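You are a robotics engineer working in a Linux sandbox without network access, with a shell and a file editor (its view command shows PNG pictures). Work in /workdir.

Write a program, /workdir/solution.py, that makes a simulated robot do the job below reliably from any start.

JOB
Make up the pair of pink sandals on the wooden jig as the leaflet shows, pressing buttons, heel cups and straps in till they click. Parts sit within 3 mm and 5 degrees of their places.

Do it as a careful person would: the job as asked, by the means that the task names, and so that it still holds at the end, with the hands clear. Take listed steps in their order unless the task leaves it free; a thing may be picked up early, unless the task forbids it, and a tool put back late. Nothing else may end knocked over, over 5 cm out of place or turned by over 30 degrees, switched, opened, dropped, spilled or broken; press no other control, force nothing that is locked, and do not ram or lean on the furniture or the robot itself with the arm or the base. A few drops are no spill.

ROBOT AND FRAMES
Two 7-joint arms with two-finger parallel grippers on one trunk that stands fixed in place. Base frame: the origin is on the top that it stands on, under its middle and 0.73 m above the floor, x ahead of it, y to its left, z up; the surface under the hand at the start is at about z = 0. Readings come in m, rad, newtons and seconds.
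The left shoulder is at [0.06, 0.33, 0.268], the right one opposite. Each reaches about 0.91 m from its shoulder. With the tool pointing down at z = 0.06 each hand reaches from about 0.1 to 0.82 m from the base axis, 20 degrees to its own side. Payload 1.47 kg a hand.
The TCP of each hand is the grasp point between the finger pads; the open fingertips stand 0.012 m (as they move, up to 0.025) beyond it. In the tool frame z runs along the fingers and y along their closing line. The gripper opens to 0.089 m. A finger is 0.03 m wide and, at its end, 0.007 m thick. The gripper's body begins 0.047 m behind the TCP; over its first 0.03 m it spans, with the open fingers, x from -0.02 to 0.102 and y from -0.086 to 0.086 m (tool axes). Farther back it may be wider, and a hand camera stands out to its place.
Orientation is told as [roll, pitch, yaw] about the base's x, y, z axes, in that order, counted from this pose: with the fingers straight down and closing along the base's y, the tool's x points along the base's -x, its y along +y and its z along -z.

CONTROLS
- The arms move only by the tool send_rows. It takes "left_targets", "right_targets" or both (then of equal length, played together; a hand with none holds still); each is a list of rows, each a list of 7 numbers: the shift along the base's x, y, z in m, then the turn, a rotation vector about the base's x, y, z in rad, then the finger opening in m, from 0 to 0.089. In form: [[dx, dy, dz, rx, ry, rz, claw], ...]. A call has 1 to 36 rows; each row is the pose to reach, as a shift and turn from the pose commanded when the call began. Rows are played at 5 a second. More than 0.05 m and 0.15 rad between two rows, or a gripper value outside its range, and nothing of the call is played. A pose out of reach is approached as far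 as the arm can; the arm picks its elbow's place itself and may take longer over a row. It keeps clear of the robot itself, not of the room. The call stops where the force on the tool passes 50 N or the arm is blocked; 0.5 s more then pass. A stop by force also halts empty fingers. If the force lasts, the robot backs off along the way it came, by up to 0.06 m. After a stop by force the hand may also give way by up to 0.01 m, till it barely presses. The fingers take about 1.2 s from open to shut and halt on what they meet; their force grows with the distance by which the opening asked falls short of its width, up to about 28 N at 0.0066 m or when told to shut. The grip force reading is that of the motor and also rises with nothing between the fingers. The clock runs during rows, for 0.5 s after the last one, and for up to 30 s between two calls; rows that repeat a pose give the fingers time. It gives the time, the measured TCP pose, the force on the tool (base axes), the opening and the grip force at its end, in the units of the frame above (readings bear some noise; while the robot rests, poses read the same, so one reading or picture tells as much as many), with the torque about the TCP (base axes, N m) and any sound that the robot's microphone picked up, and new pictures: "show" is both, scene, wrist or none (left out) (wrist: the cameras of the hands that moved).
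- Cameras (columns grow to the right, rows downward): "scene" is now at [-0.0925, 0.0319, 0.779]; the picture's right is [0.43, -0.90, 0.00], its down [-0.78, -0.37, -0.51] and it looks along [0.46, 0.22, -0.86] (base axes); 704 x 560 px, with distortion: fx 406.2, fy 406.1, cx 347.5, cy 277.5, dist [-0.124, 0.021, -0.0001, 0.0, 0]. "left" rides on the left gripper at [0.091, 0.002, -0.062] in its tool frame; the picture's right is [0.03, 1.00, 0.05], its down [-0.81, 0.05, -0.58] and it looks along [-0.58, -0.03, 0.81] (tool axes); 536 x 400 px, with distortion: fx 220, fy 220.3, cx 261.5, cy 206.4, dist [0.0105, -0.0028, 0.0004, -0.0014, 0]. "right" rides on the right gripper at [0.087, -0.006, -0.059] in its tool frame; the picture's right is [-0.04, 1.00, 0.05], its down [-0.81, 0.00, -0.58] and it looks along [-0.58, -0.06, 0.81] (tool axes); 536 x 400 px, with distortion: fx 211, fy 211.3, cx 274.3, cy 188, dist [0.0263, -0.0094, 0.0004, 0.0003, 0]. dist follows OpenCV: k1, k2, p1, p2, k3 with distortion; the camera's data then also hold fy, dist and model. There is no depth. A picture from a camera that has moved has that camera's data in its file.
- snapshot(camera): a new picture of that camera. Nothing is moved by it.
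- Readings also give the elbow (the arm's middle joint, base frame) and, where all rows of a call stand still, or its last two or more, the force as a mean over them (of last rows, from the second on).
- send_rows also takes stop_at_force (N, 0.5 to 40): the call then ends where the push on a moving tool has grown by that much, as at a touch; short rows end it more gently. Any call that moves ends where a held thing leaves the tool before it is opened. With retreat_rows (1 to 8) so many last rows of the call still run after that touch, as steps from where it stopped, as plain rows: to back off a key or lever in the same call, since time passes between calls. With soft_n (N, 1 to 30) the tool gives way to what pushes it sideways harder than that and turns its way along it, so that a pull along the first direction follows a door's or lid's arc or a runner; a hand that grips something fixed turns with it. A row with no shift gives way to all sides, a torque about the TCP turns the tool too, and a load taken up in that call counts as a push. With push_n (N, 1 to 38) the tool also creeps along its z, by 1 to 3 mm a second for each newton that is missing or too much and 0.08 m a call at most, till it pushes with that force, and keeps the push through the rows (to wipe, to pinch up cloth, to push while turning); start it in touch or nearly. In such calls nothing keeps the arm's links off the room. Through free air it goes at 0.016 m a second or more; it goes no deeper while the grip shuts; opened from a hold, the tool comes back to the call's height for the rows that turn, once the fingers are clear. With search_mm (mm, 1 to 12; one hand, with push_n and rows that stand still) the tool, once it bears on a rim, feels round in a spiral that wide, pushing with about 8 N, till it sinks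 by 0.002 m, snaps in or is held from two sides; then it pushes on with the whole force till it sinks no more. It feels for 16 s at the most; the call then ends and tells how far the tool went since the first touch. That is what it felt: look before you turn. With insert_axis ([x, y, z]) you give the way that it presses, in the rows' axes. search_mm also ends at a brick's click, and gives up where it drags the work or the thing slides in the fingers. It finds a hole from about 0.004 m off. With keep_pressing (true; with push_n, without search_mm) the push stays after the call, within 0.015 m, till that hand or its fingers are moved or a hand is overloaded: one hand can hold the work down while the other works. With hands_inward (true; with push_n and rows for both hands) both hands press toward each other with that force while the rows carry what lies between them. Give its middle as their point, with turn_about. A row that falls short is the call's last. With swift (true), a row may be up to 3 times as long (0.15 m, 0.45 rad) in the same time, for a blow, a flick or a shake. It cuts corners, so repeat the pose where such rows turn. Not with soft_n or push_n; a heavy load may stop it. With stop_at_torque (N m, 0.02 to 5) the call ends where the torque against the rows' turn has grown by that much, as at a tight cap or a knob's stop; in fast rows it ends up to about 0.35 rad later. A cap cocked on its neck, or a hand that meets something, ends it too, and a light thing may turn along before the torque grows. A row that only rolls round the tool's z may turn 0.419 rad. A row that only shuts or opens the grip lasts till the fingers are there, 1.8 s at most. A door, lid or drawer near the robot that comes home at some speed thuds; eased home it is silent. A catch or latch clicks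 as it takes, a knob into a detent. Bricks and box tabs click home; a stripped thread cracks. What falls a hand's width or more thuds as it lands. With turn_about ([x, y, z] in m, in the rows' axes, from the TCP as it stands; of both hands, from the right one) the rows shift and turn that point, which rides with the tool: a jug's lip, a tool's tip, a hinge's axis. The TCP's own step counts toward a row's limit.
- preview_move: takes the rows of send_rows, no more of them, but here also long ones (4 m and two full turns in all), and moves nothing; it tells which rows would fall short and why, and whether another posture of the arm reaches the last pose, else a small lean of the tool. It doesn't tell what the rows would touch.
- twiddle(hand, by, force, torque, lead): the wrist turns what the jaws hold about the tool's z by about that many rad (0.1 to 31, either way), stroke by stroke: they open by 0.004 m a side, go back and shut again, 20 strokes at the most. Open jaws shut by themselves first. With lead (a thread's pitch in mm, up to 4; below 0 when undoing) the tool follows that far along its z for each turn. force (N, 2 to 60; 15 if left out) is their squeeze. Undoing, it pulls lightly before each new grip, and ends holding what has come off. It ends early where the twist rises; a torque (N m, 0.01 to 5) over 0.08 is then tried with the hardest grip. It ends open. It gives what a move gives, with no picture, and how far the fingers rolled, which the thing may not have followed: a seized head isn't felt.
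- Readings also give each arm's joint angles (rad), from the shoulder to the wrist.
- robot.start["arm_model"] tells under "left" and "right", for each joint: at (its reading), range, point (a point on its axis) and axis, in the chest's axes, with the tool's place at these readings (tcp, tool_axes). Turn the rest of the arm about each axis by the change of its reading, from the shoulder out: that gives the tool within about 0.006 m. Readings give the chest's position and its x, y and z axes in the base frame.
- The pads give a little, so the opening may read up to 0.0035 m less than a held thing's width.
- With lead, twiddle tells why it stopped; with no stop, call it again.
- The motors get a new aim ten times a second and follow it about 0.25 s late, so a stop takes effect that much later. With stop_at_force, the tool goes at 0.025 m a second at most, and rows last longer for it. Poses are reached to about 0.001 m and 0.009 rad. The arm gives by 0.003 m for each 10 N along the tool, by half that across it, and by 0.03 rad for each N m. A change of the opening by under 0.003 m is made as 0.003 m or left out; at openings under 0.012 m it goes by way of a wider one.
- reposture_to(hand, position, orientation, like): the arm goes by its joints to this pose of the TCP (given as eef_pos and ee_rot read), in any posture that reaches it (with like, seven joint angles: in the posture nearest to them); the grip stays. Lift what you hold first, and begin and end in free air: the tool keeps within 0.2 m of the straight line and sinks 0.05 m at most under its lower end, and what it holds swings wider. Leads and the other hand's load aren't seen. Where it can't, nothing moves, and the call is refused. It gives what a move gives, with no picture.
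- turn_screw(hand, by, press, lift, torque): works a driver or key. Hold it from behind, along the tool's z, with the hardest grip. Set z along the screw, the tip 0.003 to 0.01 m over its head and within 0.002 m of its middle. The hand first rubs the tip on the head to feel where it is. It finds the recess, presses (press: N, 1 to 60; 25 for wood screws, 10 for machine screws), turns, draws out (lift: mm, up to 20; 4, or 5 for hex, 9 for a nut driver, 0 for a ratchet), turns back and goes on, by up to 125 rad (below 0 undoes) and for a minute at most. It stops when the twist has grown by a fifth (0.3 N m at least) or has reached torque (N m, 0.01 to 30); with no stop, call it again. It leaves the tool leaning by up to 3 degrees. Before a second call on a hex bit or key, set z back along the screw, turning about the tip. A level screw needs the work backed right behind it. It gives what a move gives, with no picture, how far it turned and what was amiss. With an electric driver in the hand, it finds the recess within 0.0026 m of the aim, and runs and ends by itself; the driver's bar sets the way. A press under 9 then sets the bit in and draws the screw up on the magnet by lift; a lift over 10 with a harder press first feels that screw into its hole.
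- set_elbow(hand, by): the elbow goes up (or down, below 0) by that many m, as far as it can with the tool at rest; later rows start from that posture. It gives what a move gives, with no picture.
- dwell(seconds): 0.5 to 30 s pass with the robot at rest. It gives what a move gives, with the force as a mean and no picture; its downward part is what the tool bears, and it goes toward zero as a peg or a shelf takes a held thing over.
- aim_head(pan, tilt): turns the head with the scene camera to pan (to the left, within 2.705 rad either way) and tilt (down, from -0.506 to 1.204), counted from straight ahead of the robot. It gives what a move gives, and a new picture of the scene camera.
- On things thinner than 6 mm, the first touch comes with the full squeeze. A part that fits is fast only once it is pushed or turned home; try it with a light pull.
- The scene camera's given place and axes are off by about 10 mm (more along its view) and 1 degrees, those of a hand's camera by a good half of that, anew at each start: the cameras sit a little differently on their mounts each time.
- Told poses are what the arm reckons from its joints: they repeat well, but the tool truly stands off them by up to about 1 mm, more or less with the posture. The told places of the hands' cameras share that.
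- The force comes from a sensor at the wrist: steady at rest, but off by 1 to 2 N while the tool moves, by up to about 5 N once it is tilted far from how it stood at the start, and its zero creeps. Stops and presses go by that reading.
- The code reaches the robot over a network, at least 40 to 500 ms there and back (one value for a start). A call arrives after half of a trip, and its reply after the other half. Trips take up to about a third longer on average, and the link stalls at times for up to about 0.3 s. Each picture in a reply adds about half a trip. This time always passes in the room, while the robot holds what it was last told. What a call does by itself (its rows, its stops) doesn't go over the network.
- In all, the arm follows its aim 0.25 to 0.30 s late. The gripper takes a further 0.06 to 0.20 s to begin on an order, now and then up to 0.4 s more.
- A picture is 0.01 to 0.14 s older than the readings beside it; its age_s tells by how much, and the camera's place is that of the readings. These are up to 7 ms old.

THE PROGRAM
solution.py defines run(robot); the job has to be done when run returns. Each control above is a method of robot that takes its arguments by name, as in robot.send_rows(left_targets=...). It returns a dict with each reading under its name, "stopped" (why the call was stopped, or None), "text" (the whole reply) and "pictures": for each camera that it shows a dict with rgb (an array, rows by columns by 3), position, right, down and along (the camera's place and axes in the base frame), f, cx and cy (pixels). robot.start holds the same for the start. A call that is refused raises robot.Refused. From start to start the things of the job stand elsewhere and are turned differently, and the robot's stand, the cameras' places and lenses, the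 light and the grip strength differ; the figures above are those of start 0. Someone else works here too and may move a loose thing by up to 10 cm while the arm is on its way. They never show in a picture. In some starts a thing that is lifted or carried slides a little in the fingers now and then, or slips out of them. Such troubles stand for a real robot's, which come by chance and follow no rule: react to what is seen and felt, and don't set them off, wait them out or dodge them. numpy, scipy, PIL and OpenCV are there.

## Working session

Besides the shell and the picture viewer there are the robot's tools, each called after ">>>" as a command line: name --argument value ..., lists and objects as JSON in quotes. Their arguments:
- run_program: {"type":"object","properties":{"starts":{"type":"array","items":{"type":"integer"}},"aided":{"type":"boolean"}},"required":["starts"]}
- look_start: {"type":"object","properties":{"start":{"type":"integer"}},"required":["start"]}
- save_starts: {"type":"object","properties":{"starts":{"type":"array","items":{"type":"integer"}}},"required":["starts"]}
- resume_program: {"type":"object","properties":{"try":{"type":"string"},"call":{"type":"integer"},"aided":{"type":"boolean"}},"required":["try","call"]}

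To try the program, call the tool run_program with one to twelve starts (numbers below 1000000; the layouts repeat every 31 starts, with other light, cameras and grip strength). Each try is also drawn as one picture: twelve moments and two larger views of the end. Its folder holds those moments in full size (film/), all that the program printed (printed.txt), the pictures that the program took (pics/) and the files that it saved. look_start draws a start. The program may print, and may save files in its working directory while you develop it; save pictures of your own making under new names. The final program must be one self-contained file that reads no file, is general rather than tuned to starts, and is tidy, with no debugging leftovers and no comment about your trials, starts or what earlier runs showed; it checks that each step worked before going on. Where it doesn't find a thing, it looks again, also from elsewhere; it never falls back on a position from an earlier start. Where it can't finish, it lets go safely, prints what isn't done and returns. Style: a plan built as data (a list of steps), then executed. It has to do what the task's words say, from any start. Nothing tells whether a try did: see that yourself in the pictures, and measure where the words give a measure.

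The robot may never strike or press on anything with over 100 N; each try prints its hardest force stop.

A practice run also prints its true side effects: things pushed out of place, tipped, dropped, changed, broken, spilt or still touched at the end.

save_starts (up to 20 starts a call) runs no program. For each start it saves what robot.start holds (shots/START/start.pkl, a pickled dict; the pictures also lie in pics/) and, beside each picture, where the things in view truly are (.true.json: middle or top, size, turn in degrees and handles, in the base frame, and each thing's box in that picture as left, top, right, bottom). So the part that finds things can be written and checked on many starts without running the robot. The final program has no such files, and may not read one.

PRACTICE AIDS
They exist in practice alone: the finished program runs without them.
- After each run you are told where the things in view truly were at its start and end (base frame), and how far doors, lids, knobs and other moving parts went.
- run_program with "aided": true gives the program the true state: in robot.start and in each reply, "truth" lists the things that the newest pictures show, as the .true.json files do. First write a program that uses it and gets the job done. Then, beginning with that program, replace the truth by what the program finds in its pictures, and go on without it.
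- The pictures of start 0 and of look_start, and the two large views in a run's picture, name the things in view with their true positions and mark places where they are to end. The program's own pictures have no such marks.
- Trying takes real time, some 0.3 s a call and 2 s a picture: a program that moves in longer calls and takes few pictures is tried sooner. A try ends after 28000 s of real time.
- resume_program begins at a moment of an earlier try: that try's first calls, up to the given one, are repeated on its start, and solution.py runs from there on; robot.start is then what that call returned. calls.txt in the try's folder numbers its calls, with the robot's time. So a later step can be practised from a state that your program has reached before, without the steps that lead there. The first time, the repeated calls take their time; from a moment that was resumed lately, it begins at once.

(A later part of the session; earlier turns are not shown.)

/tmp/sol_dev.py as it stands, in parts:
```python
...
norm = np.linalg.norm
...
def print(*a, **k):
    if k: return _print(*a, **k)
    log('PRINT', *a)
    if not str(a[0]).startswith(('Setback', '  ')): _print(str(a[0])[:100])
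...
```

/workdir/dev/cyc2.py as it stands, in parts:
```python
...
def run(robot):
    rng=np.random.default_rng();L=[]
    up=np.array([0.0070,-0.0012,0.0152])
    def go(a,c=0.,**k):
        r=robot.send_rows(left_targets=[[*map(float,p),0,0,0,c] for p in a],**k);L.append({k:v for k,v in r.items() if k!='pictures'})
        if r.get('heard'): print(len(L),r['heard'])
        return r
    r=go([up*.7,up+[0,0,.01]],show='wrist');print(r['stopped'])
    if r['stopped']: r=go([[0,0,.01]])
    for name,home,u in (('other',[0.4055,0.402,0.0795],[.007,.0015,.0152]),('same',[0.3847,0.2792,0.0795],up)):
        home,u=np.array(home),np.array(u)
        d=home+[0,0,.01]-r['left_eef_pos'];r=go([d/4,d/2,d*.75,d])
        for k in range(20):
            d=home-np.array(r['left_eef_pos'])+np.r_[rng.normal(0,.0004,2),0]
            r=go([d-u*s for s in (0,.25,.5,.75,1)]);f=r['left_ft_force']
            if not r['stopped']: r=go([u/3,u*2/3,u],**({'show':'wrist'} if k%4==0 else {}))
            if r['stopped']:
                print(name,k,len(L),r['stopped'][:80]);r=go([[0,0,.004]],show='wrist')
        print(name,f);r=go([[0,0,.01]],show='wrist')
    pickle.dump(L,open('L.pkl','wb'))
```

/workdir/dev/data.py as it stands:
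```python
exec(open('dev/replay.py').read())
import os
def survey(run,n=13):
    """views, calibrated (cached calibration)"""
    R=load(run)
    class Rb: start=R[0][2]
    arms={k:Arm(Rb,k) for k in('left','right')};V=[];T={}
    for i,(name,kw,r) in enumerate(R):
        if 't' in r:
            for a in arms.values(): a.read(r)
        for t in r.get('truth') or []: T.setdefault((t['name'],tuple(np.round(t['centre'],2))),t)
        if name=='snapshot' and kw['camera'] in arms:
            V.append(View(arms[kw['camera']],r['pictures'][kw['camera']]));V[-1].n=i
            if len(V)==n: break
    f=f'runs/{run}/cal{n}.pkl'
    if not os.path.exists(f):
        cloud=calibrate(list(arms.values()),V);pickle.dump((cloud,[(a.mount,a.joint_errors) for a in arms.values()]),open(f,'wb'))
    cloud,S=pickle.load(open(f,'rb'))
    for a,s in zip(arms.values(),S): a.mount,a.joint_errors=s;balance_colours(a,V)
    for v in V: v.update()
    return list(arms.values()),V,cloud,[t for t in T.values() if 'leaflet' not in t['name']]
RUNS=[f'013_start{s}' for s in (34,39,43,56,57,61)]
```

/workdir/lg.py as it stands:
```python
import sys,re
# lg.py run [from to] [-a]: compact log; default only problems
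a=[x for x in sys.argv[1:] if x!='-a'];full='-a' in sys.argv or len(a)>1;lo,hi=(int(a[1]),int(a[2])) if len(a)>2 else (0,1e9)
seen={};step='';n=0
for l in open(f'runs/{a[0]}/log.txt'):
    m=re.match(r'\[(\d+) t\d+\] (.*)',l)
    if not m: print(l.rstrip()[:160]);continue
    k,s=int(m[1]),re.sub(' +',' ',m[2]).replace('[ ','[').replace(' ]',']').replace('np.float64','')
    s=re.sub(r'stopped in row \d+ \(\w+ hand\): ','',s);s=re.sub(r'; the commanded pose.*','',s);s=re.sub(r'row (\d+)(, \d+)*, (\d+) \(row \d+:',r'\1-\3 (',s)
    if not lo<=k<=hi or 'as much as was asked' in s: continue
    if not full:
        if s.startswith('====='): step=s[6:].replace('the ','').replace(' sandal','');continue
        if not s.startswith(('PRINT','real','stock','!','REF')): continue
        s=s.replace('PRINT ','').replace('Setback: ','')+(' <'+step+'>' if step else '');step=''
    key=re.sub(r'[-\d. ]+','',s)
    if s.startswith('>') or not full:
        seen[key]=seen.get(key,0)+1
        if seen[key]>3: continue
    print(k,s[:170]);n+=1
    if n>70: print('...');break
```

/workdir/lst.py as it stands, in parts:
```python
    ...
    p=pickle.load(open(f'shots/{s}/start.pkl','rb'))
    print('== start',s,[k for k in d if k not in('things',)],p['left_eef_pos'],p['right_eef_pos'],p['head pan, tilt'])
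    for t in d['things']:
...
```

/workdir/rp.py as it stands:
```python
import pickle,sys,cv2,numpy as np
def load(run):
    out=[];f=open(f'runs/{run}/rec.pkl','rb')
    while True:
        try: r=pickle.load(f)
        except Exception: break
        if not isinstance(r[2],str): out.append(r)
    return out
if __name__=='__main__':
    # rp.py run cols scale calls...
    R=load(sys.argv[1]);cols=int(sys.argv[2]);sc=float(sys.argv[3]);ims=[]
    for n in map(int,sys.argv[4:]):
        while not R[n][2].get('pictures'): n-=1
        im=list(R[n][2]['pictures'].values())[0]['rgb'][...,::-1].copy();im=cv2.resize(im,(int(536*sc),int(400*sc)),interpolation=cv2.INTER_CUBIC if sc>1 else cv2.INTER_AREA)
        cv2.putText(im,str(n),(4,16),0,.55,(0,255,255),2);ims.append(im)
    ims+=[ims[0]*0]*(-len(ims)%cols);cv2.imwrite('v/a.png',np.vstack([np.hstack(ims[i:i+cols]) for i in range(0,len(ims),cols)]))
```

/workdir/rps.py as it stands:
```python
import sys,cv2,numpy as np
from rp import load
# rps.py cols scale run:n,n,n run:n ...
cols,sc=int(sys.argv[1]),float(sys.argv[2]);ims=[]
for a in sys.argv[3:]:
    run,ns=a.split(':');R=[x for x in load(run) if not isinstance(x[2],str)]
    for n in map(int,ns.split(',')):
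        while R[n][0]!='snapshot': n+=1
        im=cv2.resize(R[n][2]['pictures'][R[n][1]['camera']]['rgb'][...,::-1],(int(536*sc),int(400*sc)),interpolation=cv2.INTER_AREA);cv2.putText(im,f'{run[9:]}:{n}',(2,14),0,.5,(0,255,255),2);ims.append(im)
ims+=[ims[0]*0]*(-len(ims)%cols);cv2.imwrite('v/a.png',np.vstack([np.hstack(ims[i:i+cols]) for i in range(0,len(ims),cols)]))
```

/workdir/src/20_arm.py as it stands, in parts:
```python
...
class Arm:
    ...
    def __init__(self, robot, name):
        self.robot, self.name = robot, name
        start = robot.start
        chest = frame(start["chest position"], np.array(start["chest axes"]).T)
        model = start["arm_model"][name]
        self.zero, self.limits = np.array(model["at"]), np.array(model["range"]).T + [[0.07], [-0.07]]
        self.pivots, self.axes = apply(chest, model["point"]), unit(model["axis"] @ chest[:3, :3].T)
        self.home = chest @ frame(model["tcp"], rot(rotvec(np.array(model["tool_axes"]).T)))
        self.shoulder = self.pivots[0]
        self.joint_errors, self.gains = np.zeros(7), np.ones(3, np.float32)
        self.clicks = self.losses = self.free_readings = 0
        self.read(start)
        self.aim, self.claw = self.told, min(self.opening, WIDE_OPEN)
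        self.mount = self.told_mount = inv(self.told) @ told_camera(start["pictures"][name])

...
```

```bash
cd /workdir && cat src/30_fit.py src/40_find.py
```

```text
# ---------------------------------------------------------------- fitting shapes to pictures

def first_hits(rays, triangles):
    """For rays from the origin: at what multiple each first meets a triangle, and which one."""
    a, b, c = triangles.transpose(1, 0, 2)
    walls = np.cross(a, b), np.cross(b, c), np.cross(c, a)
    volume = (walls[0] * c).sum(1)
    facing = np.flatnonzero(volume < 0)
    if not len(facing):
        return np.full(len(rays), np.inf), np.zeros(len(rays), int)
    u, v, w = (rays @ wall[facing].T for wall in walls)
    reach = np.where((u <= 0) & (v <= 0) & (w <= 0), volume[facing] / np.minimum(u + v + w, -1e-20), np.inf)
    return reach.min(1), facing[reach.argmin(1)]


class Contour:
    """Points along those edges of a shape that a view shows, about three pixels apart."""

    def __init__(self, view, shape, pose, scale, screens):
        self.view = view
        seen = apply(pose, shape.points * scale) - view.eye
        triangles = seen[shape.faces]
        front = np.linalg.det(triangles) < 0
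        a, b, left, right, stuff = shape.edges.T
        mark = left < 0
        rim = front[left] != front[right]
        seam = (shape.stuff[left] != shape.stuff[right]) & ~rim
        flip = np.where(rim, front[right], shape.stuff[right] > shape.stuff[left])
        stuff = np.where(flip, shape.stuff[right], stuff)
        drawn = np.where(mark, (seen[a] @ pose[:3, 2] < 0) == right, rim | ((shape.creases | seam) & front[left]))
        depth = seen @ view.pose[:3, 2]
        drawn &= (np.minimum(depth[a], depth[b]) > 0.02) & (stuff != MATERIALS.index("unseen"))
        a, b = np.where(flip, b, a)[drawn], np.where(flip, a, b)[drawn]
        pixels = view.project(seen + view.eye)
        along = pixels[b] - pixels[a]
        ends = np.r_[0, np.cumsum(np.minimum(norm(along, axis=1), 400))]
        stations = np.arange(1, ends[-1], max(3, ends[-1] / 450))
        edge = np.searchsorted(ends, stations) - 1
        share = ((stations - ends[edge]) / (ends[edge + 1] - ends[edge]))[:, None]
        points = shape.points[a[edge]] * (1 - share) + shape.points[b[edge]] * share
        outward = unit(along[edge]) @ [[0, 1], [-1, 0]]
        stuff, mark, rim = stuff[drawn][edge], (mark | seam)[drawn][edge], rim[drawn][edge]
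        rays = apply(pose, points * scale) - view.eye
        pixels = view.project(rays + view.eye)
        keep = view.shows(pixels)
        keep[keep] = first_hits(rays[keep], triangles)[0] > 0.994
        beyond = view.rays(pixels + 1.5 * outward) * (rays @ view.pose[:3, 2])[:, None]
        for screen in screens:
            for probe in (beyond, 2 * rays - beyond):
                keep[keep] = first_hits(probe[keep], screen - view.eye)[0] > 0.97
        reach, face = first_hits(beyond[keep], triangles)
        self.points, self.outward, self.stuff = points[keep], outward[keep], stuff[keep]
        self.signed = mark[keep] | (rim[keep] & (np.isinf(reach) | (shape.stuff[face] != self.stuff)))
        self.pixels = pixels[keep]

    def search(self, span):
        """Looks across the contour for the picture's edges: sets their offsets and their clarity."""
        steps = np.arange(-span - 2, span + 2.1, 0.5)
        spots = self.pixels[:, None] + steps[:, None] * self.outward[:, None]
        aside = (self.outward @ [[0, 1], [-1, 0]])[:, None]
        colours = sum(cv2.remap(self.view.rgb, (spots + k * aside).astype(np.float32), None, cv2.INTER_LINEAR,
                                borderMode=cv2.BORDER_REPLICATE) for k in (-1, 0, 1)) / 3
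        mix = np.where(self.signed[:, None], MIXES[self.stuff], (.4, .3, .2))
        level = (colours * mix[:, None]).sum(2)
        fall = level[:, 1:-5] + level[:, 2:-4] - level[:, 4:-2] - level[:, 5:-1]
        ridge = 2 * level[:, 3:-3] - 2 * np.maximum(level[:, :-6], level[:, 6:])
        line = (self.stuff == MATERIALS.index("line"))[:, None]
        strength = np.where(line, ridge, np.where(self.signed[:, None], fall, abs(fall)))
        crest = np.where(line, 2 * level[:, 3:-3] - level[:, :-6] - level[:, 6:], strength)
        light = colours.mean((1, 2))[:, None] + 25
        clarity = np.tanh(np.maximum(strength[:, 1:-1] - 3, 0) / (0.2 * light))
        before, peak, after = crest[:, :-2], crest[:, 1:-1], crest[:, 2:]
        clarity *= (peak >= before) & (peak > after)
        steps = steps[4:-4]
        best = np.arange(len(level)), (clarity / (1 + (steps / span) ** 2)).argmax(1)
        bend = np.minimum(before[best] - 2 * peak[best] + after[best], -1e-6)
        self.offsets = steps[best[1]] + np.clip(0.25 * (before[best] - after[best]) / bend, -.25, .25)
        self.clarity = clarity[best]

    def misses(self, pose, scale):
        pixels = self.view.project(apply(pose, self.points * scale))
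        return ((pixels - self.pixels) * self.outward).sum(1) - self.offsets


def contours(views, shape, pose, scale, span, screens=()):
    found = [Contour(view, shape, pose, scale, screens) for view in views]
    found = [contour for contour in found if len(contour.points) > 5]
    for contour in found:
        contour.search(span)
    return found


class Fit:
    """The pose in which a shape's edges best meet those in the views.

    slack: how far the guess may be off, as shifts and turns along the given axes, then in scale.
    score: the share of the shape's visible edges that the pictures bear out.
    """

    def __init__(self, views, shape, guess, scale, slack, spans=(7, 4, 2.5, 1.5), screens=(), axes=np.eye(3)):
        def posed(state):
            step = state * slack
            return nudged(guess, np.r_[axes @ step[:3], axes @ step[3:6]]), scale * (1 + step[6])

        def misses(state):
            return np.concatenate([contour.misses(*posed(state)) for contour in found])

        slack, state = np.array(slack, float), np.zeros(7)
        self.pose, self.scale, self.score, self.count = guess, scale, 0.0, 0
        for span in spans:
            found = contours(views, shape, *posed(state), span, screens)
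            if not found:
                return
            clarity = np.concatenate([contour.clarity for contour in found])
            trust = np.concatenate([np.where(contour.signed, 1, 0.4) for contour in found])
            miss = misses(state)
            slope = np.stack([(misses(state + 0.01 * e) - miss) / 0.01 for e in np.eye(7)], 1)
            step = np.zeros(7)
            for spread in span * np.array([1, .6, .4, .3, .25, .25]):
                weight = clarity * trust / (1 + ((miss + slope @ step) / spread) ** 2)
                step = -np.linalg.solve(slope.T * weight @ slope + np.eye(7), slope.T @ (weight * miss) + state)
            state = state + step
        met = np.minimum(clarity * 3, 1) * np.exp(-(misses(state) / 0.8) ** 2)
        self.pose, self.scale = posed(state)
        self.score, self.count = (met * trust).sum() / trust.sum(), len(met)


# ---------------------------------------------------------------- finding the jig and the parts

FAINT, LIKELY, SURE = 0.35, 0.42, 0.55  # scores of a fit
COLOURED = {"pink": UPPERS, "teal": ("button",)}

# The ways in which each kind of part comes to rest: its own direction that then points up.
RESTS = {"button": [Z, X, -Z], "heel cup": [Z, X, unit((-0.44, 0, -0.9))]}
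RESTS.update({kind: [Z] for kind in SOLES}, **{kind: [Z, X, -Z] for kind in STRAPS})
# The heights and leans at which soles are looked for: flat on the bench first, then propped on other things.
LEVELS = [(0.01, [0 * X])] + [(height, [0 * X, .25 * X, -.25 * X, .17 * Y, -.17 * Y]) for height in (.022, .036, .05)]


class Part:
    """The jig or a part of the kit, and where it was last seen. Once fitted, a part has its seat."""

    def __init__(self, kind, side, fit):
        self.kind, self.side, self.shape = kind, side, SHAPES[kind, side]
        self.pose, self.scale, self.score = fit.pose, fit.scale, fit.score
        self.evidence = (fit.score - 0.35) * fit.count
        self.seat, self.clicked = None, False

    @property
    def middle(self):
        return apply(self.pose, self.shape.middle * self.scale)

    @property
    def skin(self):
        return apply(self.pose, self.shape.skin * self.scale)

    @property
    def triangles(self):
        return apply(self.pose, self.shape.points * self.scale)[self.shape.faces]


def cover(view, parts):
    """The pixels of a view that these parts take up, with a small margin."""
    mask = sum((view.shadow(part.shape, part.pose, part.scale) for part in parts), np.zeros_like(view.free))
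    return cv2.dilate(mask, np.ones((5, 5))) > 0


def best_views(views, place, count):
    """The views that show the place from nearest and steepest."""
    views = [view for view in views if view.shows(view.project(place + 0.03 * np.array([X, -X, Y, -Y]))).sum() > 2]
    return sorted(views, key=lambda view: norm(view.eye - place) ** 2 / (view.eye - place)[2])[:count]


def edge_field(views, grid, height):
    """The direction of the edge that the views show in each cell, as a complex number of twice its angle."""
    total, weights = 0, 1e-4
    for view in views:
        colours, weight = view.flatten(view.rgb, grid, height)
        along_x, along_y = np.gradient(cv2.GaussianBlur(np.log(colours + 10), (0, 0), 0.7), axis=(0, 1))
        field = ((along_x + 1j * along_y) ** 2).sum(2)
        weight = cv2.erode(weight, np.ones((5, 5))) ** 3
        total, weights = total + weight * field / (abs(field) + 0.01), weights + weight
    return ndimage.gaussian_filter(total / weights, 0.8)


def outline_matches(field, grid, loops, count):
    """The best places for any of the closed loops in a field of edges, as level poses."""
    spectrum, best, yaws = fft.fft2(field), np.zeros(grid.size), np.zeros(grid.size)
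    for loop, yaw in itertools.product(loops, np.arange(0, 360, 4) * DEG):
        points = loop @ (1, 1j) * np.exp(1j * yaw) / grid.step
        along = np.roll(points, 1) - np.roll(points, -1)
        stencil = np.zeros(grid.size, np.complex64)
        np.add.at(stencil, (points.real.round().astype(int), points.imag.round().astype(int)), -along / along.conj())
        score = fft.ifft2(spectrum * fft.fft2(stencil).conj()).real / len(points)
        yaws[score > best] = yaw
        best = np.maximum(best, score)
    peaks = np.argwhere((best == ndimage.maximum_filter(best, 15)) & (best > 0.2))
    peaks = sorted(peaks, key=lambda cell: -best[*cell])[:count]
    return [frame(grid.places(cell), rot(Z * yaws[*cell])) for cell in peaks]


def find_jig(views, low, high, spots):
    """The jig, whose size and height are those of the kit and the bench."""
    levels = np.arange(-0.01, 0.035, MM)
    top = levels[np.exp(-((spots[:, 2:] - levels) / 0.002) ** 2).sum(0).argmax()]
    corners = np.array(oblong(0, 0, 0, *JIG_SIZE))[:, :2] * MM
    rim = np.vstack(np.linspace(corners, np.roll(corners, -1, 0), 30, endpoint=False, axis=1))
    grid, sizes, found = Grid(low, high, 0.003), (0.91, 0.97, 1.03, 1.09), []
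    for pose in outline_matches(edge_field(views, grid, top), grid, [rim * size for size in sizes], 3):
        near = best_views(views, pose[:3, 3], 5)
        for size, yaw in itertools.product(sizes, (0, np.pi)):
            guess = at_height(pose, top - THICKNESS["jig"] * MM) @ frame(axes=rot(Z * yaw))
            fit = Fit(near, SHAPES["jig", 0], guess, size, (.005, .005, .004, 0, 0, .03, .03), (6, 4, 3, 2, 1.5))
            found.append(Part("jig", 0, fit))
        jig = max(found, key=lambda part: part.score)
        if jig.score > SURE:
            return jig
    raise Setback("the jig isn't to be seen")


def sole_kind(views, pose):
    """Which layer a sole at this pose is, by its colour."""
    samples = [view.flatten(view.rgb, Grid((-0.06, -0.015), (0.06, 0.015), 0.003, pose)) for view in views]
    red, green, blue = np.median(np.vstack([colours[weight > 0] for colours, weight in samples]), 0)
    return "outsole" if red < 90 and red < 1.4 * blue else "midsole" if red > 1.25 * green else "footbed"


def find_soles(views, low, high, jig, known, height, leans):
    """The soles between two corners that have their top about so high, other than those that are known."""
    grid, top = Grid(low, high, 0.003), jig.pose[2, 3] + height
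    loops, found = [outline(side) * MM * jig.scale for side in SIDES], []
    for pose in outline_matches(edge_field(views, grid, top), grid, loops, 12):
        pose = at_height(pose, top)
        if not (near := best_views(views, pose[:3, 3], 4)):
            continue
        kind, tries = sole_kind(near, pose), []
        alike = [part for part in known if part.kind == kind]
        if len(alike) > 1 or any(norm((part.middle - pose[:3, 3])[:2]) < 0.02 for part in alike):
            continue
        for side, yaw, lean in itertools.product([-part.side for part in alike] or SIDES, (0, np.pi), leans):
            guess = pose @ frame(-Z * THICKNESS[kind] * MM, rot(lean) @ rot(Z * yaw))
            fit = Fit(near, SHAPES[kind, side], guess, jig.scale, (.005,) * 3 + (.05,) * 3 + (0,), (9, 6, 4, 2.5, 1.5))
            tries.append(Part(kind, side, fit))
        found.append(max(tries, key=lambda part: part.score))
    return found


def coloured_points(views, material, low, high, table):
    """The places over the bench where the views agree in showing the material's colour."""
    grid, tints, points = Grid(low, high, 0.003), [view.tint(material) for view in views], []
    for height in table + np.arange(0.002, 0.09, 0.004):
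        tint, weight = np.stack([view.flatten(image, grid, height) for view, image in zip(views, tints)], 1)
        agreed = ((tint * weight).sum(0) > 0.6 * weight.sum(0)) & (((tint > 0.4) & (weight > 0)).sum(0) > 1)
        points.append(grid.places(np.argwhere(agreed)) + Z * height)
    return np.vstack(points)


def button_by_hole(views, button, screens):
    """The button, turned over if the views show its hole on the other face."""
    votes = 0
    for view in views:
        toward = unit(view.eye - button.middle) @ button.pose[:3, 2]
        face = button.pose @ frame(Z * 8.5 * MM * (toward > 0))
        green, weight = view.flatten(view.rgb[..., 1].copy(), Grid((-0.007,) * 2, (0.008,) * 2, MM, face))
        if abs(toward) > 0.4 and weight.all():
            rim = np.median([green[0], green[-1], green[:, 0], green[:, -1]])
            hole = cv2.blur(green, (3, 3))[5:-5, 5:-5].min() < 0.6 * rim
            votes += (1 if hole == (toward < 0) else -1) / norm(view.eye - button.middle)
    if votes >= 0:
        return button
    pose = button.pose @ frame(2 * button.shape.middle * button.scale, rot(Y * np.pi))
    return Part("button", 0, Fit(views, button.shape, pose, button.scale, (.002,) * 3 + (.02, .02, 0, 0), screens=screens))


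class Blob:
    """A spot of colour, as the views show it on small screens set square to their lines of sight."""
    STEP, CELLS = 0.003, 48

    def __init__(self, views, material, centre, known):
        self.material, self.centre, self.views, self.screens = material, centre, [], []
        self.neighbours = [part for part in known if norm(part.middle - centre) < 0.07 + part.shape.radius]
        alike = [part for part in self.neighbours if part.kind in COLOURED[material]]
        corner = np.full(2, self.STEP * self.CELLS / 2)
        for view in best_views(views, centre, 6):
            axes = levelling(unit(centre - view.eye)).T
            odds, weight = view.flatten((view.tint(material) - 0.4) * ~cover(view, alike),
                                        Grid(-corner, corner, self.STEP, frame(centre, axes)))
            if (odds[16:-16, 16:-16] > 0).sum() > 12:
                self.views.append(view)
                self.screens.append((axes, fft.rfft2(odds * (weight > 0))))

    def poses(self, shape, scale, turns, floor, ceiling):
        """The poses, with the foot between two heights, in which the shape's coloured side best covers the spot."""
        coloured = shape.skin_stuff == MATERIALS.index(self.material)
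        points, normals = (shape.skin[coloured] - shape.middle) * scale / self.STEP, shape.skin_normals[coloured]
        shifts, scores = np.argwhere(np.ones((17, 17, 19))) - (8, 8, 13), 0
        for axes, spectrum in self.screens:
            turn, point = np.nonzero(axes[:, 2] @ turns @ normals.T < 0)
            rows, columns = ((axes.T @ turns)[:, :2] @ points.T)[turn, :, point].round().astype(int).T
            stencils = np.zeros((len(turns), self.CELLS, self.CELLS), np.float32)
            stencils[turn, rows, columns] = 1
            rows, columns = (shifts @ axes[:, :2] + self.CELLS / 2).round().astype(int).T
            scores += fft.irfft2(spectrum * fft.rfft2(stencils).conj())[:, rows, columns]
        feet = (turns[:, 2] @ (shape.solid - shape.middle).T).min(1, keepdims=True) * scale
        feet = feet + self.centre[2] + shifts[:, 2] * self.STEP
        scores[(feet < floor) | (feet > ceiling)] = -np.inf
        merit, poses = scores.max(1), []
        for _ in range(4):
            turn, shift = turns[merit.argmax()], shifts[scores[merit.argmax()].argmax()] * self.STEP
            poses.append(frame(self.centre + shift - turn @ shape.middle * scale, turn))
            merit[(turns * turn).sum((1, 2)) > 2.5] = -np.inf
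        return poses

    def identify(self, scale, table):
        """The part that best explains the spot: one at rest, or else one that leans any way."""
        tries, screens = [], [part.triangles for part in self.neighbours]
        for leaning in (False, True):
            for kind in COLOURED[self.material]:
                turns = [rot(Z * yaw) @ levelling(up) for up in RESTS[kind] for yaw in np.arange(0, 360, 10) * DEG]
                turns = np.array(turns + list(Rotation.random(1500, 0).as_matrix()) * leaning)
                slack = (.004, .004, .004) + (.2 if leaning else .04,) * 2 + (.2, 0)
                for pose in self.poses(SHAPES[kind, 0], scale, turns, table - 0.003, table + (.06 if leaning else .016)):
                    fit = Fit(self.views, SHAPES[kind, 0], pose, scale, slack, (5, 4, 3, 2, 1.5), screens)
                    tries.append(Part(kind, 0, fit))
            best = max(tries, key=lambda part: part.evidence)
            if best.kind == "button":
                best = button_by_hole(self.views, best, screens)
            if best.score > SURE:
                break
        return best


def unexplained(points, views, part):
    """Those of the points that most views don't show within the part's outline."""
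    votes = np.zeros(len(points))
    for view in best_views(views, part.middle, 8):
        pixels = view.project(points)
        shown = view.shows(pixels)
        columns, rows = pixels[shown].round().astype(int).T
        votes[shown] += cover(view, [part])[rows, columns] - 0.55
    return points[votes <= 0]


def find_small_parts(views, material, low, high, jig, known):
    """The parts of one colour between two corners, other than those that are known."""
    points, found = coloured_points(views, material, low, high, jig.pose[2, 3]), []
    for part in known:
        if part.kind in COLOURED[material]:
            points = unexplained(points, views, part)
    for _ in range(14):
        crowd = max(KDTree(points).query_ball_point(points[::5], 0.035), key=len, default=[])
        if len(crowd) < 25:
            break
        blob = Blob(views, material, points[crowd].mean(0), known + found)
        points = np.delete(points, crowd, 0)
        if blob.views and (part := blob.identify(jig.scale, jig.pose[2, 3])).score > LIKELY:
            points = unexplained(points, views, part)
            found.append(part)
    return found
```

```bash
cd /workdir && python lg.py 024_start120 396 430 | cut -c1-140; python - <<'E'
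from rp import load
R=load('024_start120')
for n in (80,400,411,466,490,975,985,1000,1015):
    while R[n][0]!='snapshot': n+=1
    print(n,[(k['name'][5:12],k['centre'],k['tilt'],k.get('yaw',k.get('turn'))) for k in R[n][2]['truth'] if ('button' in k['name'] and n<900 and abs(k['centre'][1]-.465)<.03) or ('flower' in k['name'] and n>900 and k['centre'][2]<.035)])
E
python rps.py 3 0.75 024_start120:400,466,975,985,1000,1015
```

```text
397 confirm footbed 0.942 277 [0.16 -0.19 0.04 0.07 0.34 -4.79] vs truth [0.19 -0.12 0.65] 0
397 seated 1.79 [-0.01 -0.31 1.64 -0.49 0.85 -15.47]
397 ===== place the button of the left sandal
397 transfer button left True 1.463 [0.3 0.46 0.] [0.42 0.32 0.04] 0.023 0.222 1.764
400 confirm button 0.532 27 [-0.97 0.32 0. -0.06 -0.1 0.] vs truth [-0.76 0.68 5.07] 0
404 down [-0.34 0.19 0.14 -2.47 -2.28 0.88] [0.3 -0.3 -0.4]
406 grip 23.465 15.2 [-0.5 0.1 4.8]
406 PRINT Setback: the fingers didn't close on the button
408 ===== place the button of the left sandal
408 transfer button left True 1.717 [0.3 0.46 0.] [0.42 0.32 0.04] 0.023 0.215 1.764
411 confirm button 0.492 27 [-0.51 -0.98 -0.04 0.19 0.29 0.] vs truth [-1.27 0.7 5.02] 0
415 down [0.13 -0.31 -0.22 1.33 1.55 0.41] [0.6 -0.4 -0.6]
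416  > the held thing left the tool
417 grip 23.465 15.6 [0.3 -0.5 -0.3]
417 PRINT Setback: the fingers didn't close on the button
419 ===== place the button of the left sandal
419 transfer button left True 1.971 [0.3 0.46 0.] [0.42 0.32 0.04] 0.023 0.235 1.764
422 confirm button 0.471 27 [2. -0.79 -0.06 0.09 -0.22 0.] vs truth [0.74 0.91 4.96] 0
426 down [0.16 0.5 -0.06 -0.54 2.33 -0.56] [0.5 -0.1 -0.5]
428 grip 23.465 15.2 [1.5 0.4 3.5]
428 PRINT Setback: the fingers didn't close on the button
430 ===== place the button of the left sandal
430 transfer button left True 2.214 [0.3 0.46 0.] [0.42 0.32 0.04] 0.023 0.225 1.764
80 [('cushion', [0.3, 0.461, -0.001], 0, -19.0)]
400 [('cushion', [0.3, 0.461, -0.001], 0, -19.0)]
411 [('cushion', [0.3, 0.46, -0.001], 0, -19.0)]
466 [('cushion', [0.296, 0.464, -0.001], 0, -19.0)]
490 [('cushion', [0.293, 0.463, -0.001], 0, -20.0)]
975 [('flower ', [0.579, 0.03, 0.007], 85, 144.0)]
987 [('flower ', [0.579, 0.03, 0.007], 85, 144.0)]
1003 [('flower ', [0.579, 0.03, 0.007], 85, 144.0)]
1015 [('flower ', [0.579, 0.03, 0.007], 85, 144.0)]
```

View /workdir/v/a.png

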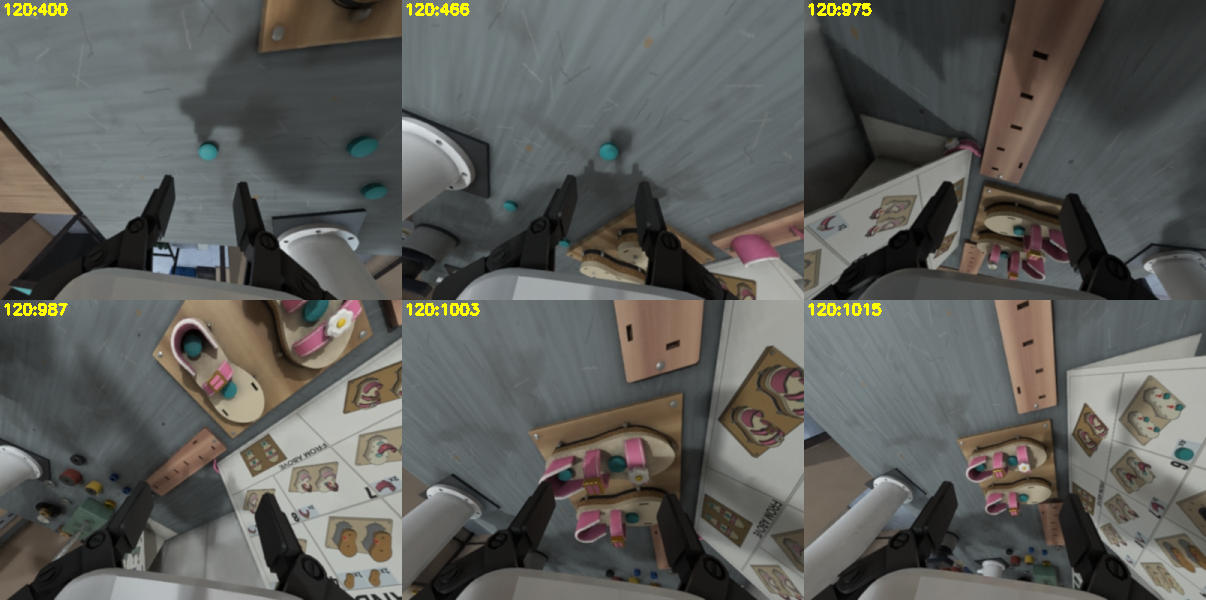

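```bash
cd /workdir && python lg.py 024_start120 940 1019 | cut -c1-150; cat t16.py; python - <<'E'
from rp import load
import cv2,numpy as np
R=load('024_start120')
for n in range(962,975): print(n,R[n][0],R[n][2].get('left_eef_pos'),R[n][2].get('right_eef_pos'))
ims=[]
for n in range(970,1525):
    if R[n][0]=='snapshot':
        for k in R[n][2]['truth']:
            if 'flower' in k['name'] and k['centre'][2]<.03:
                p=list(R[n][2]['pictures'].values())[0];b=k['box'] if 'box' in k else None
                if b is None: print(k.keys());break
                if isinstance(b,dict): b=list(b.values())[0]
                x,y=int((b[0]+b[2])/2),int((b[1]+b[3])/2);im=cv2.copyMakeBorder(p['rgb'][...,::-1].copy(),60,60,60,60,0)[y+10:y+110,x+10:x+110]
                if im.shape[:2]==(100,100): ims.append((np.linalg.norm(np.array(p['position'])-k['centre']),n,cv2.resize(im,(250,250),interpolation=cv2.INTER_CUBIC)))
ims=sorted(ims,key=lambda a:a[0])[:30:3]
for d,n,im in ims: cv2.putText(im,f'{n} {d:.2f}',(2,14),0,.5,(0,255,255),1)
cv2.imwrite('v/a.png',np.vstack([np.hstack([i[2] for i in ims[k:k+5]]) for k in (0,5)]))
E
```

```text
940 push flower strap 1.5 4.526 [-0.17 0.63 4.51] [0.5 -0.5 -0.5]
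941 push flower strap 1.5 1.425 [-0.08 0.64 1.41] [0.3 -0.9 -0.3]
945 confirm flower strap 0.664 123 [0.55 -0.23 -0.86 8.45 7.14 -9.73] vs truth [0.21 0.35 1.17] 0
945 seated 0.927 [0.42 0.4 0.54 8.17 9.44 -7.28]
945 ===== press the flower strap of the left sandal
950 press [0.21 0.09 -0.1] [-0.1 0.3 2.]
951 press [-0.39 -0.01 -0.7] [0.4 0.4 7.]
952 press [-0.59 0.29 -1.1] [0.4 0.9 11.4]
953  > heard: snap
953 press [-0.1 -0.11 -1.4] [0.8 0.2 17.8]
954 ===== place the flower strap of the right sandal
954 transfer flower strap left True 1.322 [0.46 -0.13 0.02] [0.49 0.18 0.04] 0.062 0.372 0.058
957 confirm flower strap 0.652 122 [0.24 -0.55 0.02 -1.37 1.1 20.74] vs truth [-0.26 0.59 0.42] 0
961 down [0.38 -0.3 -0.29 -1.83 0.97 -1.84] [0.2 -0.5 -0.7]
963 grip 62.438 62.0 [0.7 -0.4 -0.6]
966 held flower strap 0.512 0.537 [0.04 -0.37 0.08 -1.57 1.16 1.5]
968  > the held thing left the tool
968 PRINT Setback: the held thing left the tool
995 ===== place the flower strap of the right sandal
1019 PRINT Setback: the fingers have no room at the flower strap
1019 ===== place the flower strap of the right sandal
exec(open('dev/data.py').read())
def note(*a,**k): pass
arms,V,cloud,T=survey('013_start39');b=Bench(find_jig(V,*WORK_AREA,cloud),[]);b.take_stock(V,*WORK_AREA);b.chart(V,cloud,arms)
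p=min(b.parts,key=lambda p:norm(p.middle-(.79,.54,0)));P=Planner(b,arms,p,[]);G=P.grips;print(len(G.poses),Counter((G.widths*1000).round().tolist()))
c,low=P.costs(p.pose);tools=p.pose@G.poses;lean=np.arccos(-tools[:,2,2].clip(-1,1))/DEG
for w in sorted(set(G.widths)):
    m=(G.widths==w)&(lean<68);k=np.flatnonzero(m&np.isfinite(c[0]));k=sorted(k,key=lambda i:c[0,i]+low[i]*1000)[:3]
    print(round(w*1000),m.sum(),[(round(lean[i]),round(float(c[0,i]),2),round(low[i]*1000.,1),P.awkwardness(arms[0],tools[i])) for i in k])
r=P.relief;cc=b.grid.cells(p.middle);im=cv2.applyColorMap((np.sqrt(r.levels[SNUG]/.1)*255).clip(0,255).astype(np.uint8),cv2.COLORMAP_JET)
for q in b.grid.cells(p.skin): im[*q]=255
im=cv2.resize(im[cc[0]-40:cc[0]+40,cc[1]-40:cc[1]+40][::-1,::-1],(400,400),interpolation=0)
vs=best_views(V,p.middle,2);ims=[]
for v in vs:
    u=v.project(p.middle);ims.append(cv2.resize(cv2.getRectSubPix(v.raw[...,::-1].copy(),(130,130),tuple(map(float,u))),(400,400),interpolation=2))
sheet([im]+ims,cols=3)
962 send_rows [0.4633, -0.1281, 0.0299] [0.3725, -0.5076, 0.3193]
963 send_rows [0.4633, -0.1281, 0.0299] [0.3725, -0.5076, 0.3193]
964 send_rows [0.4635, -0.1278, 0.0418] [0.3725, -0.5076, 0.3193]
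965 send_rows [0.4624, -0.1274, 0.065] [0.3725, -0.5076, 0.3193]
966 snapshot None None
967 preview_move None None
968 send_rows [0.5038, 0.0296, 0.1021] [0.3725, -0.5077, 0.3192]
969 send_rows [0.5037, 0.0297, 0.1021] [0.3725, -0.5076, 0.3193]
970 send_rows [0.5037, 0.0296, 0.1021] [0.3725, -0.5076, 0.3193]
971 send_rows [0.5035, 0.0291, 0.152] [0.3725, -0.5076, 0.3193]
972 preview_move None None
973 send_rows [0.4913, 0.0001, 0.1256] [0.3725, -0.5077, 0.3193]
974 send_rows [0.491, -0.0002, 0.1257] [0.3725, -0.5076, 0.3193]
dict_keys(['name', 'centre', 'size', 'yaw', 'tilt', 'foot_top_z'])
dict_keys(['name', 'centre', 'size', 'yaw', 'tilt', 'foot_top_z'])
dict_keys(['name', 'centre', 'size', 'yaw', 'tilt', 'foot_top_z'])
dict_keys(['name', 'centre', 'size', 'yaw', 'tilt', 'foot_top_z'])
dict_keys(['name', 'centre', 'size', 'yaw', 'tilt', 'foot_top_z'])
dict_keys(['name', 'centre', 'size', 'yaw', 'tilt', 'foot_top_z'])
dict_keys(['name', 'centre', 'size', 'yaw', 'tilt', 'foot_top_z'])
dict_keys(['name', 'centre', 'size', 'yaw', 'tilt', 'foot_top_z'])
dict_keys(['name', 'centre', 'size', 'yaw', 'tilt', 'foot_top_z'])
dict_keys(['name', 'centre', 'size', 'yaw', 'tilt', 'foot_top_z'])
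dict_keys(['name', 'centre', 'size', 'yaw', 'tilt', 'foot_top_z'])
dict_keys(['name', 'centre', 'size', 'yaw', 'tilt', 'foot_top_z'])
dict_keys(['name', 'centre', 'size', 'yaw', 'tilt', 'foot_top_z'])
dict_keys(['name', 'centre', 'size', 'yaw', 'tilt', 'foot_top_z'])
dict_keys(['name', 'centre', 'size', 'yaw', 'tilt', 'foot_top_z'])
dict_keys(['name', 'centre', 'size', 'yaw', 'tilt', 'foot_top_z'])
dict_keys(['name', 'centre', 'size', 'yaw', 'tilt', 'foot_top_z'])
dict_keys(['name', 'centre', 'size', 'yaw', 'tilt', 'foot_top_z'])
dict_keys(['name', 'centre', 'size', 'yaw', 'tilt', 'foot_top_z'])
dict_keys(['name', 'centre', 'size', 'yaw', 'tilt', 'foot_top_z'])
dict_keys(['name', 'centre', 'size', 'yaw', 'tilt', 'foot_top_z'])
dict_keys(['name', 'centre', 'size', 'yaw', 'tilt', 'foot_top_z'])
dict_keys(['name', 'centre', 'size', 'yaw', 'tilt', 'foot_top_z'])
dict_keys(['name', 'centre', 'size', 'yaw', 'tilt', 'foot_top_z'])
dict_keys(['name', 'centre', 'size', 'yaw', 'tilt', 'foot_top_z'])
dict_keys(['name', 'centre', 'size', 'yaw', 'tilt', 'foot_top_z'])
dict_keys(['name', 'centre', 'size', 'yaw', 'tilt', 'foot_top_z'])
dict_keys(['name', 'centre', 'size', 'yaw', 'tilt', 'foot_top_z'])
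dict_keys(['name', 'centre', 'size', 'yaw', 'tilt', 'foot_top_z'])
dict_keys(['name', 'centre', 'size', 'yaw', 'tilt', 'foot_top_z'])
dict_keys(['name', 'centre', 'size', 'yaw', 'tilt', 'foot_top_z'])
dict_keys(['name', 'centre', 'size', 'yaw', 'tilt', 'foot_top_z'])
dict_keys(['name', 'centre', 'size', 'yaw', 'tilt', 'foot_top_z'])
dict_keys(['name', 'centre', 'size', 'yaw', 'tilt', 'foot_top_z'])
dict_keys(['name', 'centre', 'size', 'yaw', 'tilt', 'foot_top_z'])
dict_keys(['name', 'centre', 'size', 'yaw', 'tilt', 'foot_top_z'])
dict_keys(['name', 'centre', 'size', 'yaw', 'tilt', 'foot_top_z'])
dict_keys(['name', 'centre', 'size', 'yaw', 'tilt', 'foot_top_z'])
dict_keys(['name', 'centre', 'size', 'yaw', 'tilt', 'foot_top_z'])
dict_keys(['name', 'centre', 'size', 'yaw', 'tilt', 'foot_top_z'])
dict_keys(['name', 'centre', 'size', 'yaw', 'tilt', 'foot_top_z'])
dict_keys(['name', 'centre', 'size', 'yaw', 'tilt', 'foot_top_z'])
dict_keys(['name', 'centre', 'size', 'yaw', 'tilt', 'foot_top_z'])
dict_keys(['name', 'centre', 'size', 'yaw', 'tilt', 'foot_top_z'])
dict_keys(['name', 'centre', 'size', 'yaw', 'tilt', 'foot_top_z'])
dict_keys(['name', 'centre', 'size', 'yaw', 'tilt', 'foot_top_z'])
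dict_keys(['name', 'centre', 'size', 'yaw', 'tilt', 'foot_top_z'])
dict_keys(['name', 'centre', 'size', 'yaw', 'tilt', 'foot_top_z'])
dict_keys(['name', 'centre', 'size', 'yaw', 'tilt', 'foot_top_z'])
dict_keys(['name', 'centre', 'size', 'yaw', 'tilt', 'foot_top_z'])
dict_keys(['name', 'centre', 'size', 'yaw', 'tilt', 'foot_top_z'])
dict_keys(['name', 'centre', 'size', 'yaw', 'tilt', 'foot_top_z'])
dict_keys(['name', 'centre', 'size', 'yaw', 'tilt', 'foot_top_z'])
dict_keys(['name', 'centre', 'size', 'yaw', 'tilt', 'foot_top_z'])
dict_keys(['name', 'centre', 'size', 'yaw', 'tilt', 'foot_top_z'])
dict_keys(['name', 'centre', 'size', 'yaw', 'tilt', 'foot_top_z'])
dict_keys(['name', 'centre', 'size', 'yaw', 'tilt', 'foot_top_z'])
dict_keys(['name', 'centre', 'size', 'yaw', 'tilt', 'foot_top_z'])
dict_keys(['name', 'centre', 'size', 'yaw', 'tilt', 'foot_top_z'])
dict_keys(['name', 'centre', 'size', 'yaw', 'tilt', 'foot_top_z'])
dict_keys(['name', 'centre', 'size', 'yaw', 'tilt', 'foot_top_z'])
dict_keys(['name', 'centre', 'size', 'yaw', 'tilt', 'foot_top_z'])
dict_keys(['name', 'centre', 'size', 'yaw', 'tilt', 'foot_top_z'])
dict_keys(['name', 'centre', 'size', 'yaw', 'tilt', 'foot_top_z'])
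dict_keys(['name', 'centre', 'size', 'yaw', 'tilt', 'foot_top_z'])
dict_keys(['name', 'centre', 'size', 'yaw', 'tilt', 'foot_top_z'])
dict_keys(['name', 'centre', 'size', 'yaw', 'tilt', 'foot_top_z'])
dict_keys(['name', 'centre', 'size', 'yaw', 'tilt', 'foot_top_z'])
dict_keys(['name', 'centre', 'size', 'yaw', 'tilt', 'foot_top_z'])
dict_keys(['name', 'centre', 'size', 'yaw', 'tilt', 'foot_top_z'])
dict_keys(['name', 'centre', 'size', 'yaw', 'tilt', 'foot_top_z'])
dict_keys(['name', 'centre', 'size', 'yaw', 'tilt', 'foot_top_z'])
dict_keys(['name', 'centre', 'size', 'yaw', 'tilt', 'foot_top_z'])
dict_keys(['name', 'centre', 'size', 'yaw', 'tilt', 'foot_top_z'])
dict_keys(['name', 'centre', 'size', 'yaw', 'tilt', 'foot_top_z'])
dict_keys(['name', 'centre', 'size', 'yaw', 'tilt', 'foot_top_z'])
dict_keys(['name', 'centre', 'size', 'yaw', 'tilt', 'foot_top_z'])
dict_keys(['name', 'centre', 'size', 'yaw', 'tilt', 'foot_top_z'])
dict_keys(['name', 'centre', 'size', 'yaw', 'tilt', 'foot_top_z'])
dict_keys(['name', 'centre', 'size', 'yaw', 'tilt', 'foot_top_z'])
dict_keys(['name', 'centre', 'size', 'yaw', 'tilt', 'foot_top_z'])
dict_keys(['name', 'centre', 'size', 'yaw', 'tilt', 'foot_top_z'])
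dict_keys(['name', 'centre', 'size', 'yaw', 'tilt', 'foot_top_z'])
dict_keys(['name', 'centre', 'size', 'yaw', 'tilt', 'foot_top_z'])
dict_keys(['name', 'centre', 'size', 'yaw', 'tilt', 'foot_top_z'])
dict_keys(['name', 'centre', 'size', 'yaw', 'tilt', 'foot_top_z'])
dict_keys(['name', 'centre', 'size', 'yaw', 'tilt', 'foot_top_z'])
dict_keys(['name', 'centre', 'size', 'yaw', 'tilt', 'foot_top_z'])
dict_keys(['name', 'centre', 'size', 'yaw', 'tilt', 'foot_top_z'])
dict_keys(['name', 'centre', 'size', 'yaw', 'tilt', 'foot_top_z'])
dict_keys(['name', 'centre', 'size', 'yaw', 'tilt', 'foot_top_z'])
dict_keys(['name', 'centre', 'size', 'yaw', 'tilt', 'foot_top_z'])
dict_keys(['name', 'centre', 'size', 'yaw', 'tilt', 'foot_top_z'])
dict_keys(['name', 'centre', 'size', 'yaw', 'tilt', 'foot_top_z'])
dict_keys(['name', 'centre', 'size', 'yaw', 'tilt', 'foot_top_z'])
dict_keys(['name', 'centre', 'size', 'yaw', 'tilt', 'foot_top_z'])
dict_keys(['name', 'centre', 'size', 'yaw', 'tilt', 'foot_top_z'])
dict_keys(['name', 'centre', 'size', 'yaw', 'tilt', 'foot_top_z'])
dict_keys(['name', 'centre', 'size', 'yaw', 'tilt', 'foot_top_z'])
dict_keys(['name', 'centre', 'size', 'yaw', 'tilt', 'foot_top_z'])
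dict_keys(['name', 'centre', 'size', 'yaw', 'tilt', 'foot_top_z'])
dict_keys(['name', 'centre', 'size', 'yaw', 'tilt', 'foot_top_z'])
dict_keys(['name', 'centre', 'size', 'yaw', 'tilt', 'foot_top_z'])
dict_keys(['name', 'centre', 'size', 'yaw', 'tilt', 'foot_top_z'])
dict_keys(['name', 'centre', 'size', 'yaw', 'tilt', 'foot_top_z'])
dict_keys(['name', 'centre', 'size', 'yaw', 'tilt', 'foot_top_z'])
dict_keys(['name', 'centre', 'size', 'yaw', 'tilt', 'foot_top_z'])
dict_keys(['name', 'centre', 'size', 'yaw', 'tilt', 'foot_top_z'])
dict_keys(['name', 'centre', 'size', 'yaw', 'tilt', 'foot_top_z'])
dict_keys(['name', 'centre', 'size', 'yaw', 'tilt', 'foot_top_z'])
dict_keys(['name', 'centre', 'size', 'yaw', 'tilt', 'foot_top_z'])
dict_keys(['name', 'centre', 'size', 'yaw', 'tilt', 'foot_top_z'])
dict_keys(['name', 'centre', 'size', 'yaw', 'tilt', 'foot_top_z'])
dict_keys(['name', 'centre', 'size', 'yaw', 'tilt', 'foot_top_z'])
dict_keys(['name', 'centre', 'size', 'yaw', 'tilt', 'foot_top_z'])
dict_keys(['name', 'centre', 'size', 'yaw', 'tilt', 'foot_top_z'])
dict_keys(['name', 'centre', 'size', 'yaw', 'tilt', 'foot_top_z'])
dict_keys(['name', 'centre', 'size', 'yaw', 'tilt', 'foot_top_z'])
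dict_keys(['name', 'centre', 'size', 'yaw', 'tilt', 'foot_top_z'])
dict_keys(['name', 'centre', 'size', 'yaw', 'tilt', 'foot_top_z'])
dict_keys(['name', 'centre', 'size', 'yaw', 'tilt', 'foot_top_z'])
dict_keys(['name', 'centre', 'size', 'yaw', 'tilt', 'foot_top_z'])
dict_keys(['name', 'centre', 'size', 'yaw', 'tilt', 'foot_top_z'])
dict_keys(['name', 'centre', 'size', 'yaw', 'tilt', 'foot_top_z'])
dict_keys(['name', 'centre', 'size', 'yaw', 'tilt', 'foot_top_z'])
dict_keys(['name', 'centre', 'size', 'yaw', 'tilt', 'foot_top_z'])
dict_keys(['name', 'centre', 'size', 'yaw', 'tilt', 'foot_top_z'])
dict_keys(['name', 'centre', 'size', 'yaw', 'tilt', 'foot_top_z'])Traceback (most recent call last):
  File "<stdin>", line 17, in <module>
    return _nx.concatenate(arrs, 1, dtype=dtype, casting=casting)
           ~~~~~~~~~~~~~~~^^^^^^^^^^^^^^^^^^^^^^^^^^^^^^^^^^^^^^^
ValueError: need at least one array to concatenate
```

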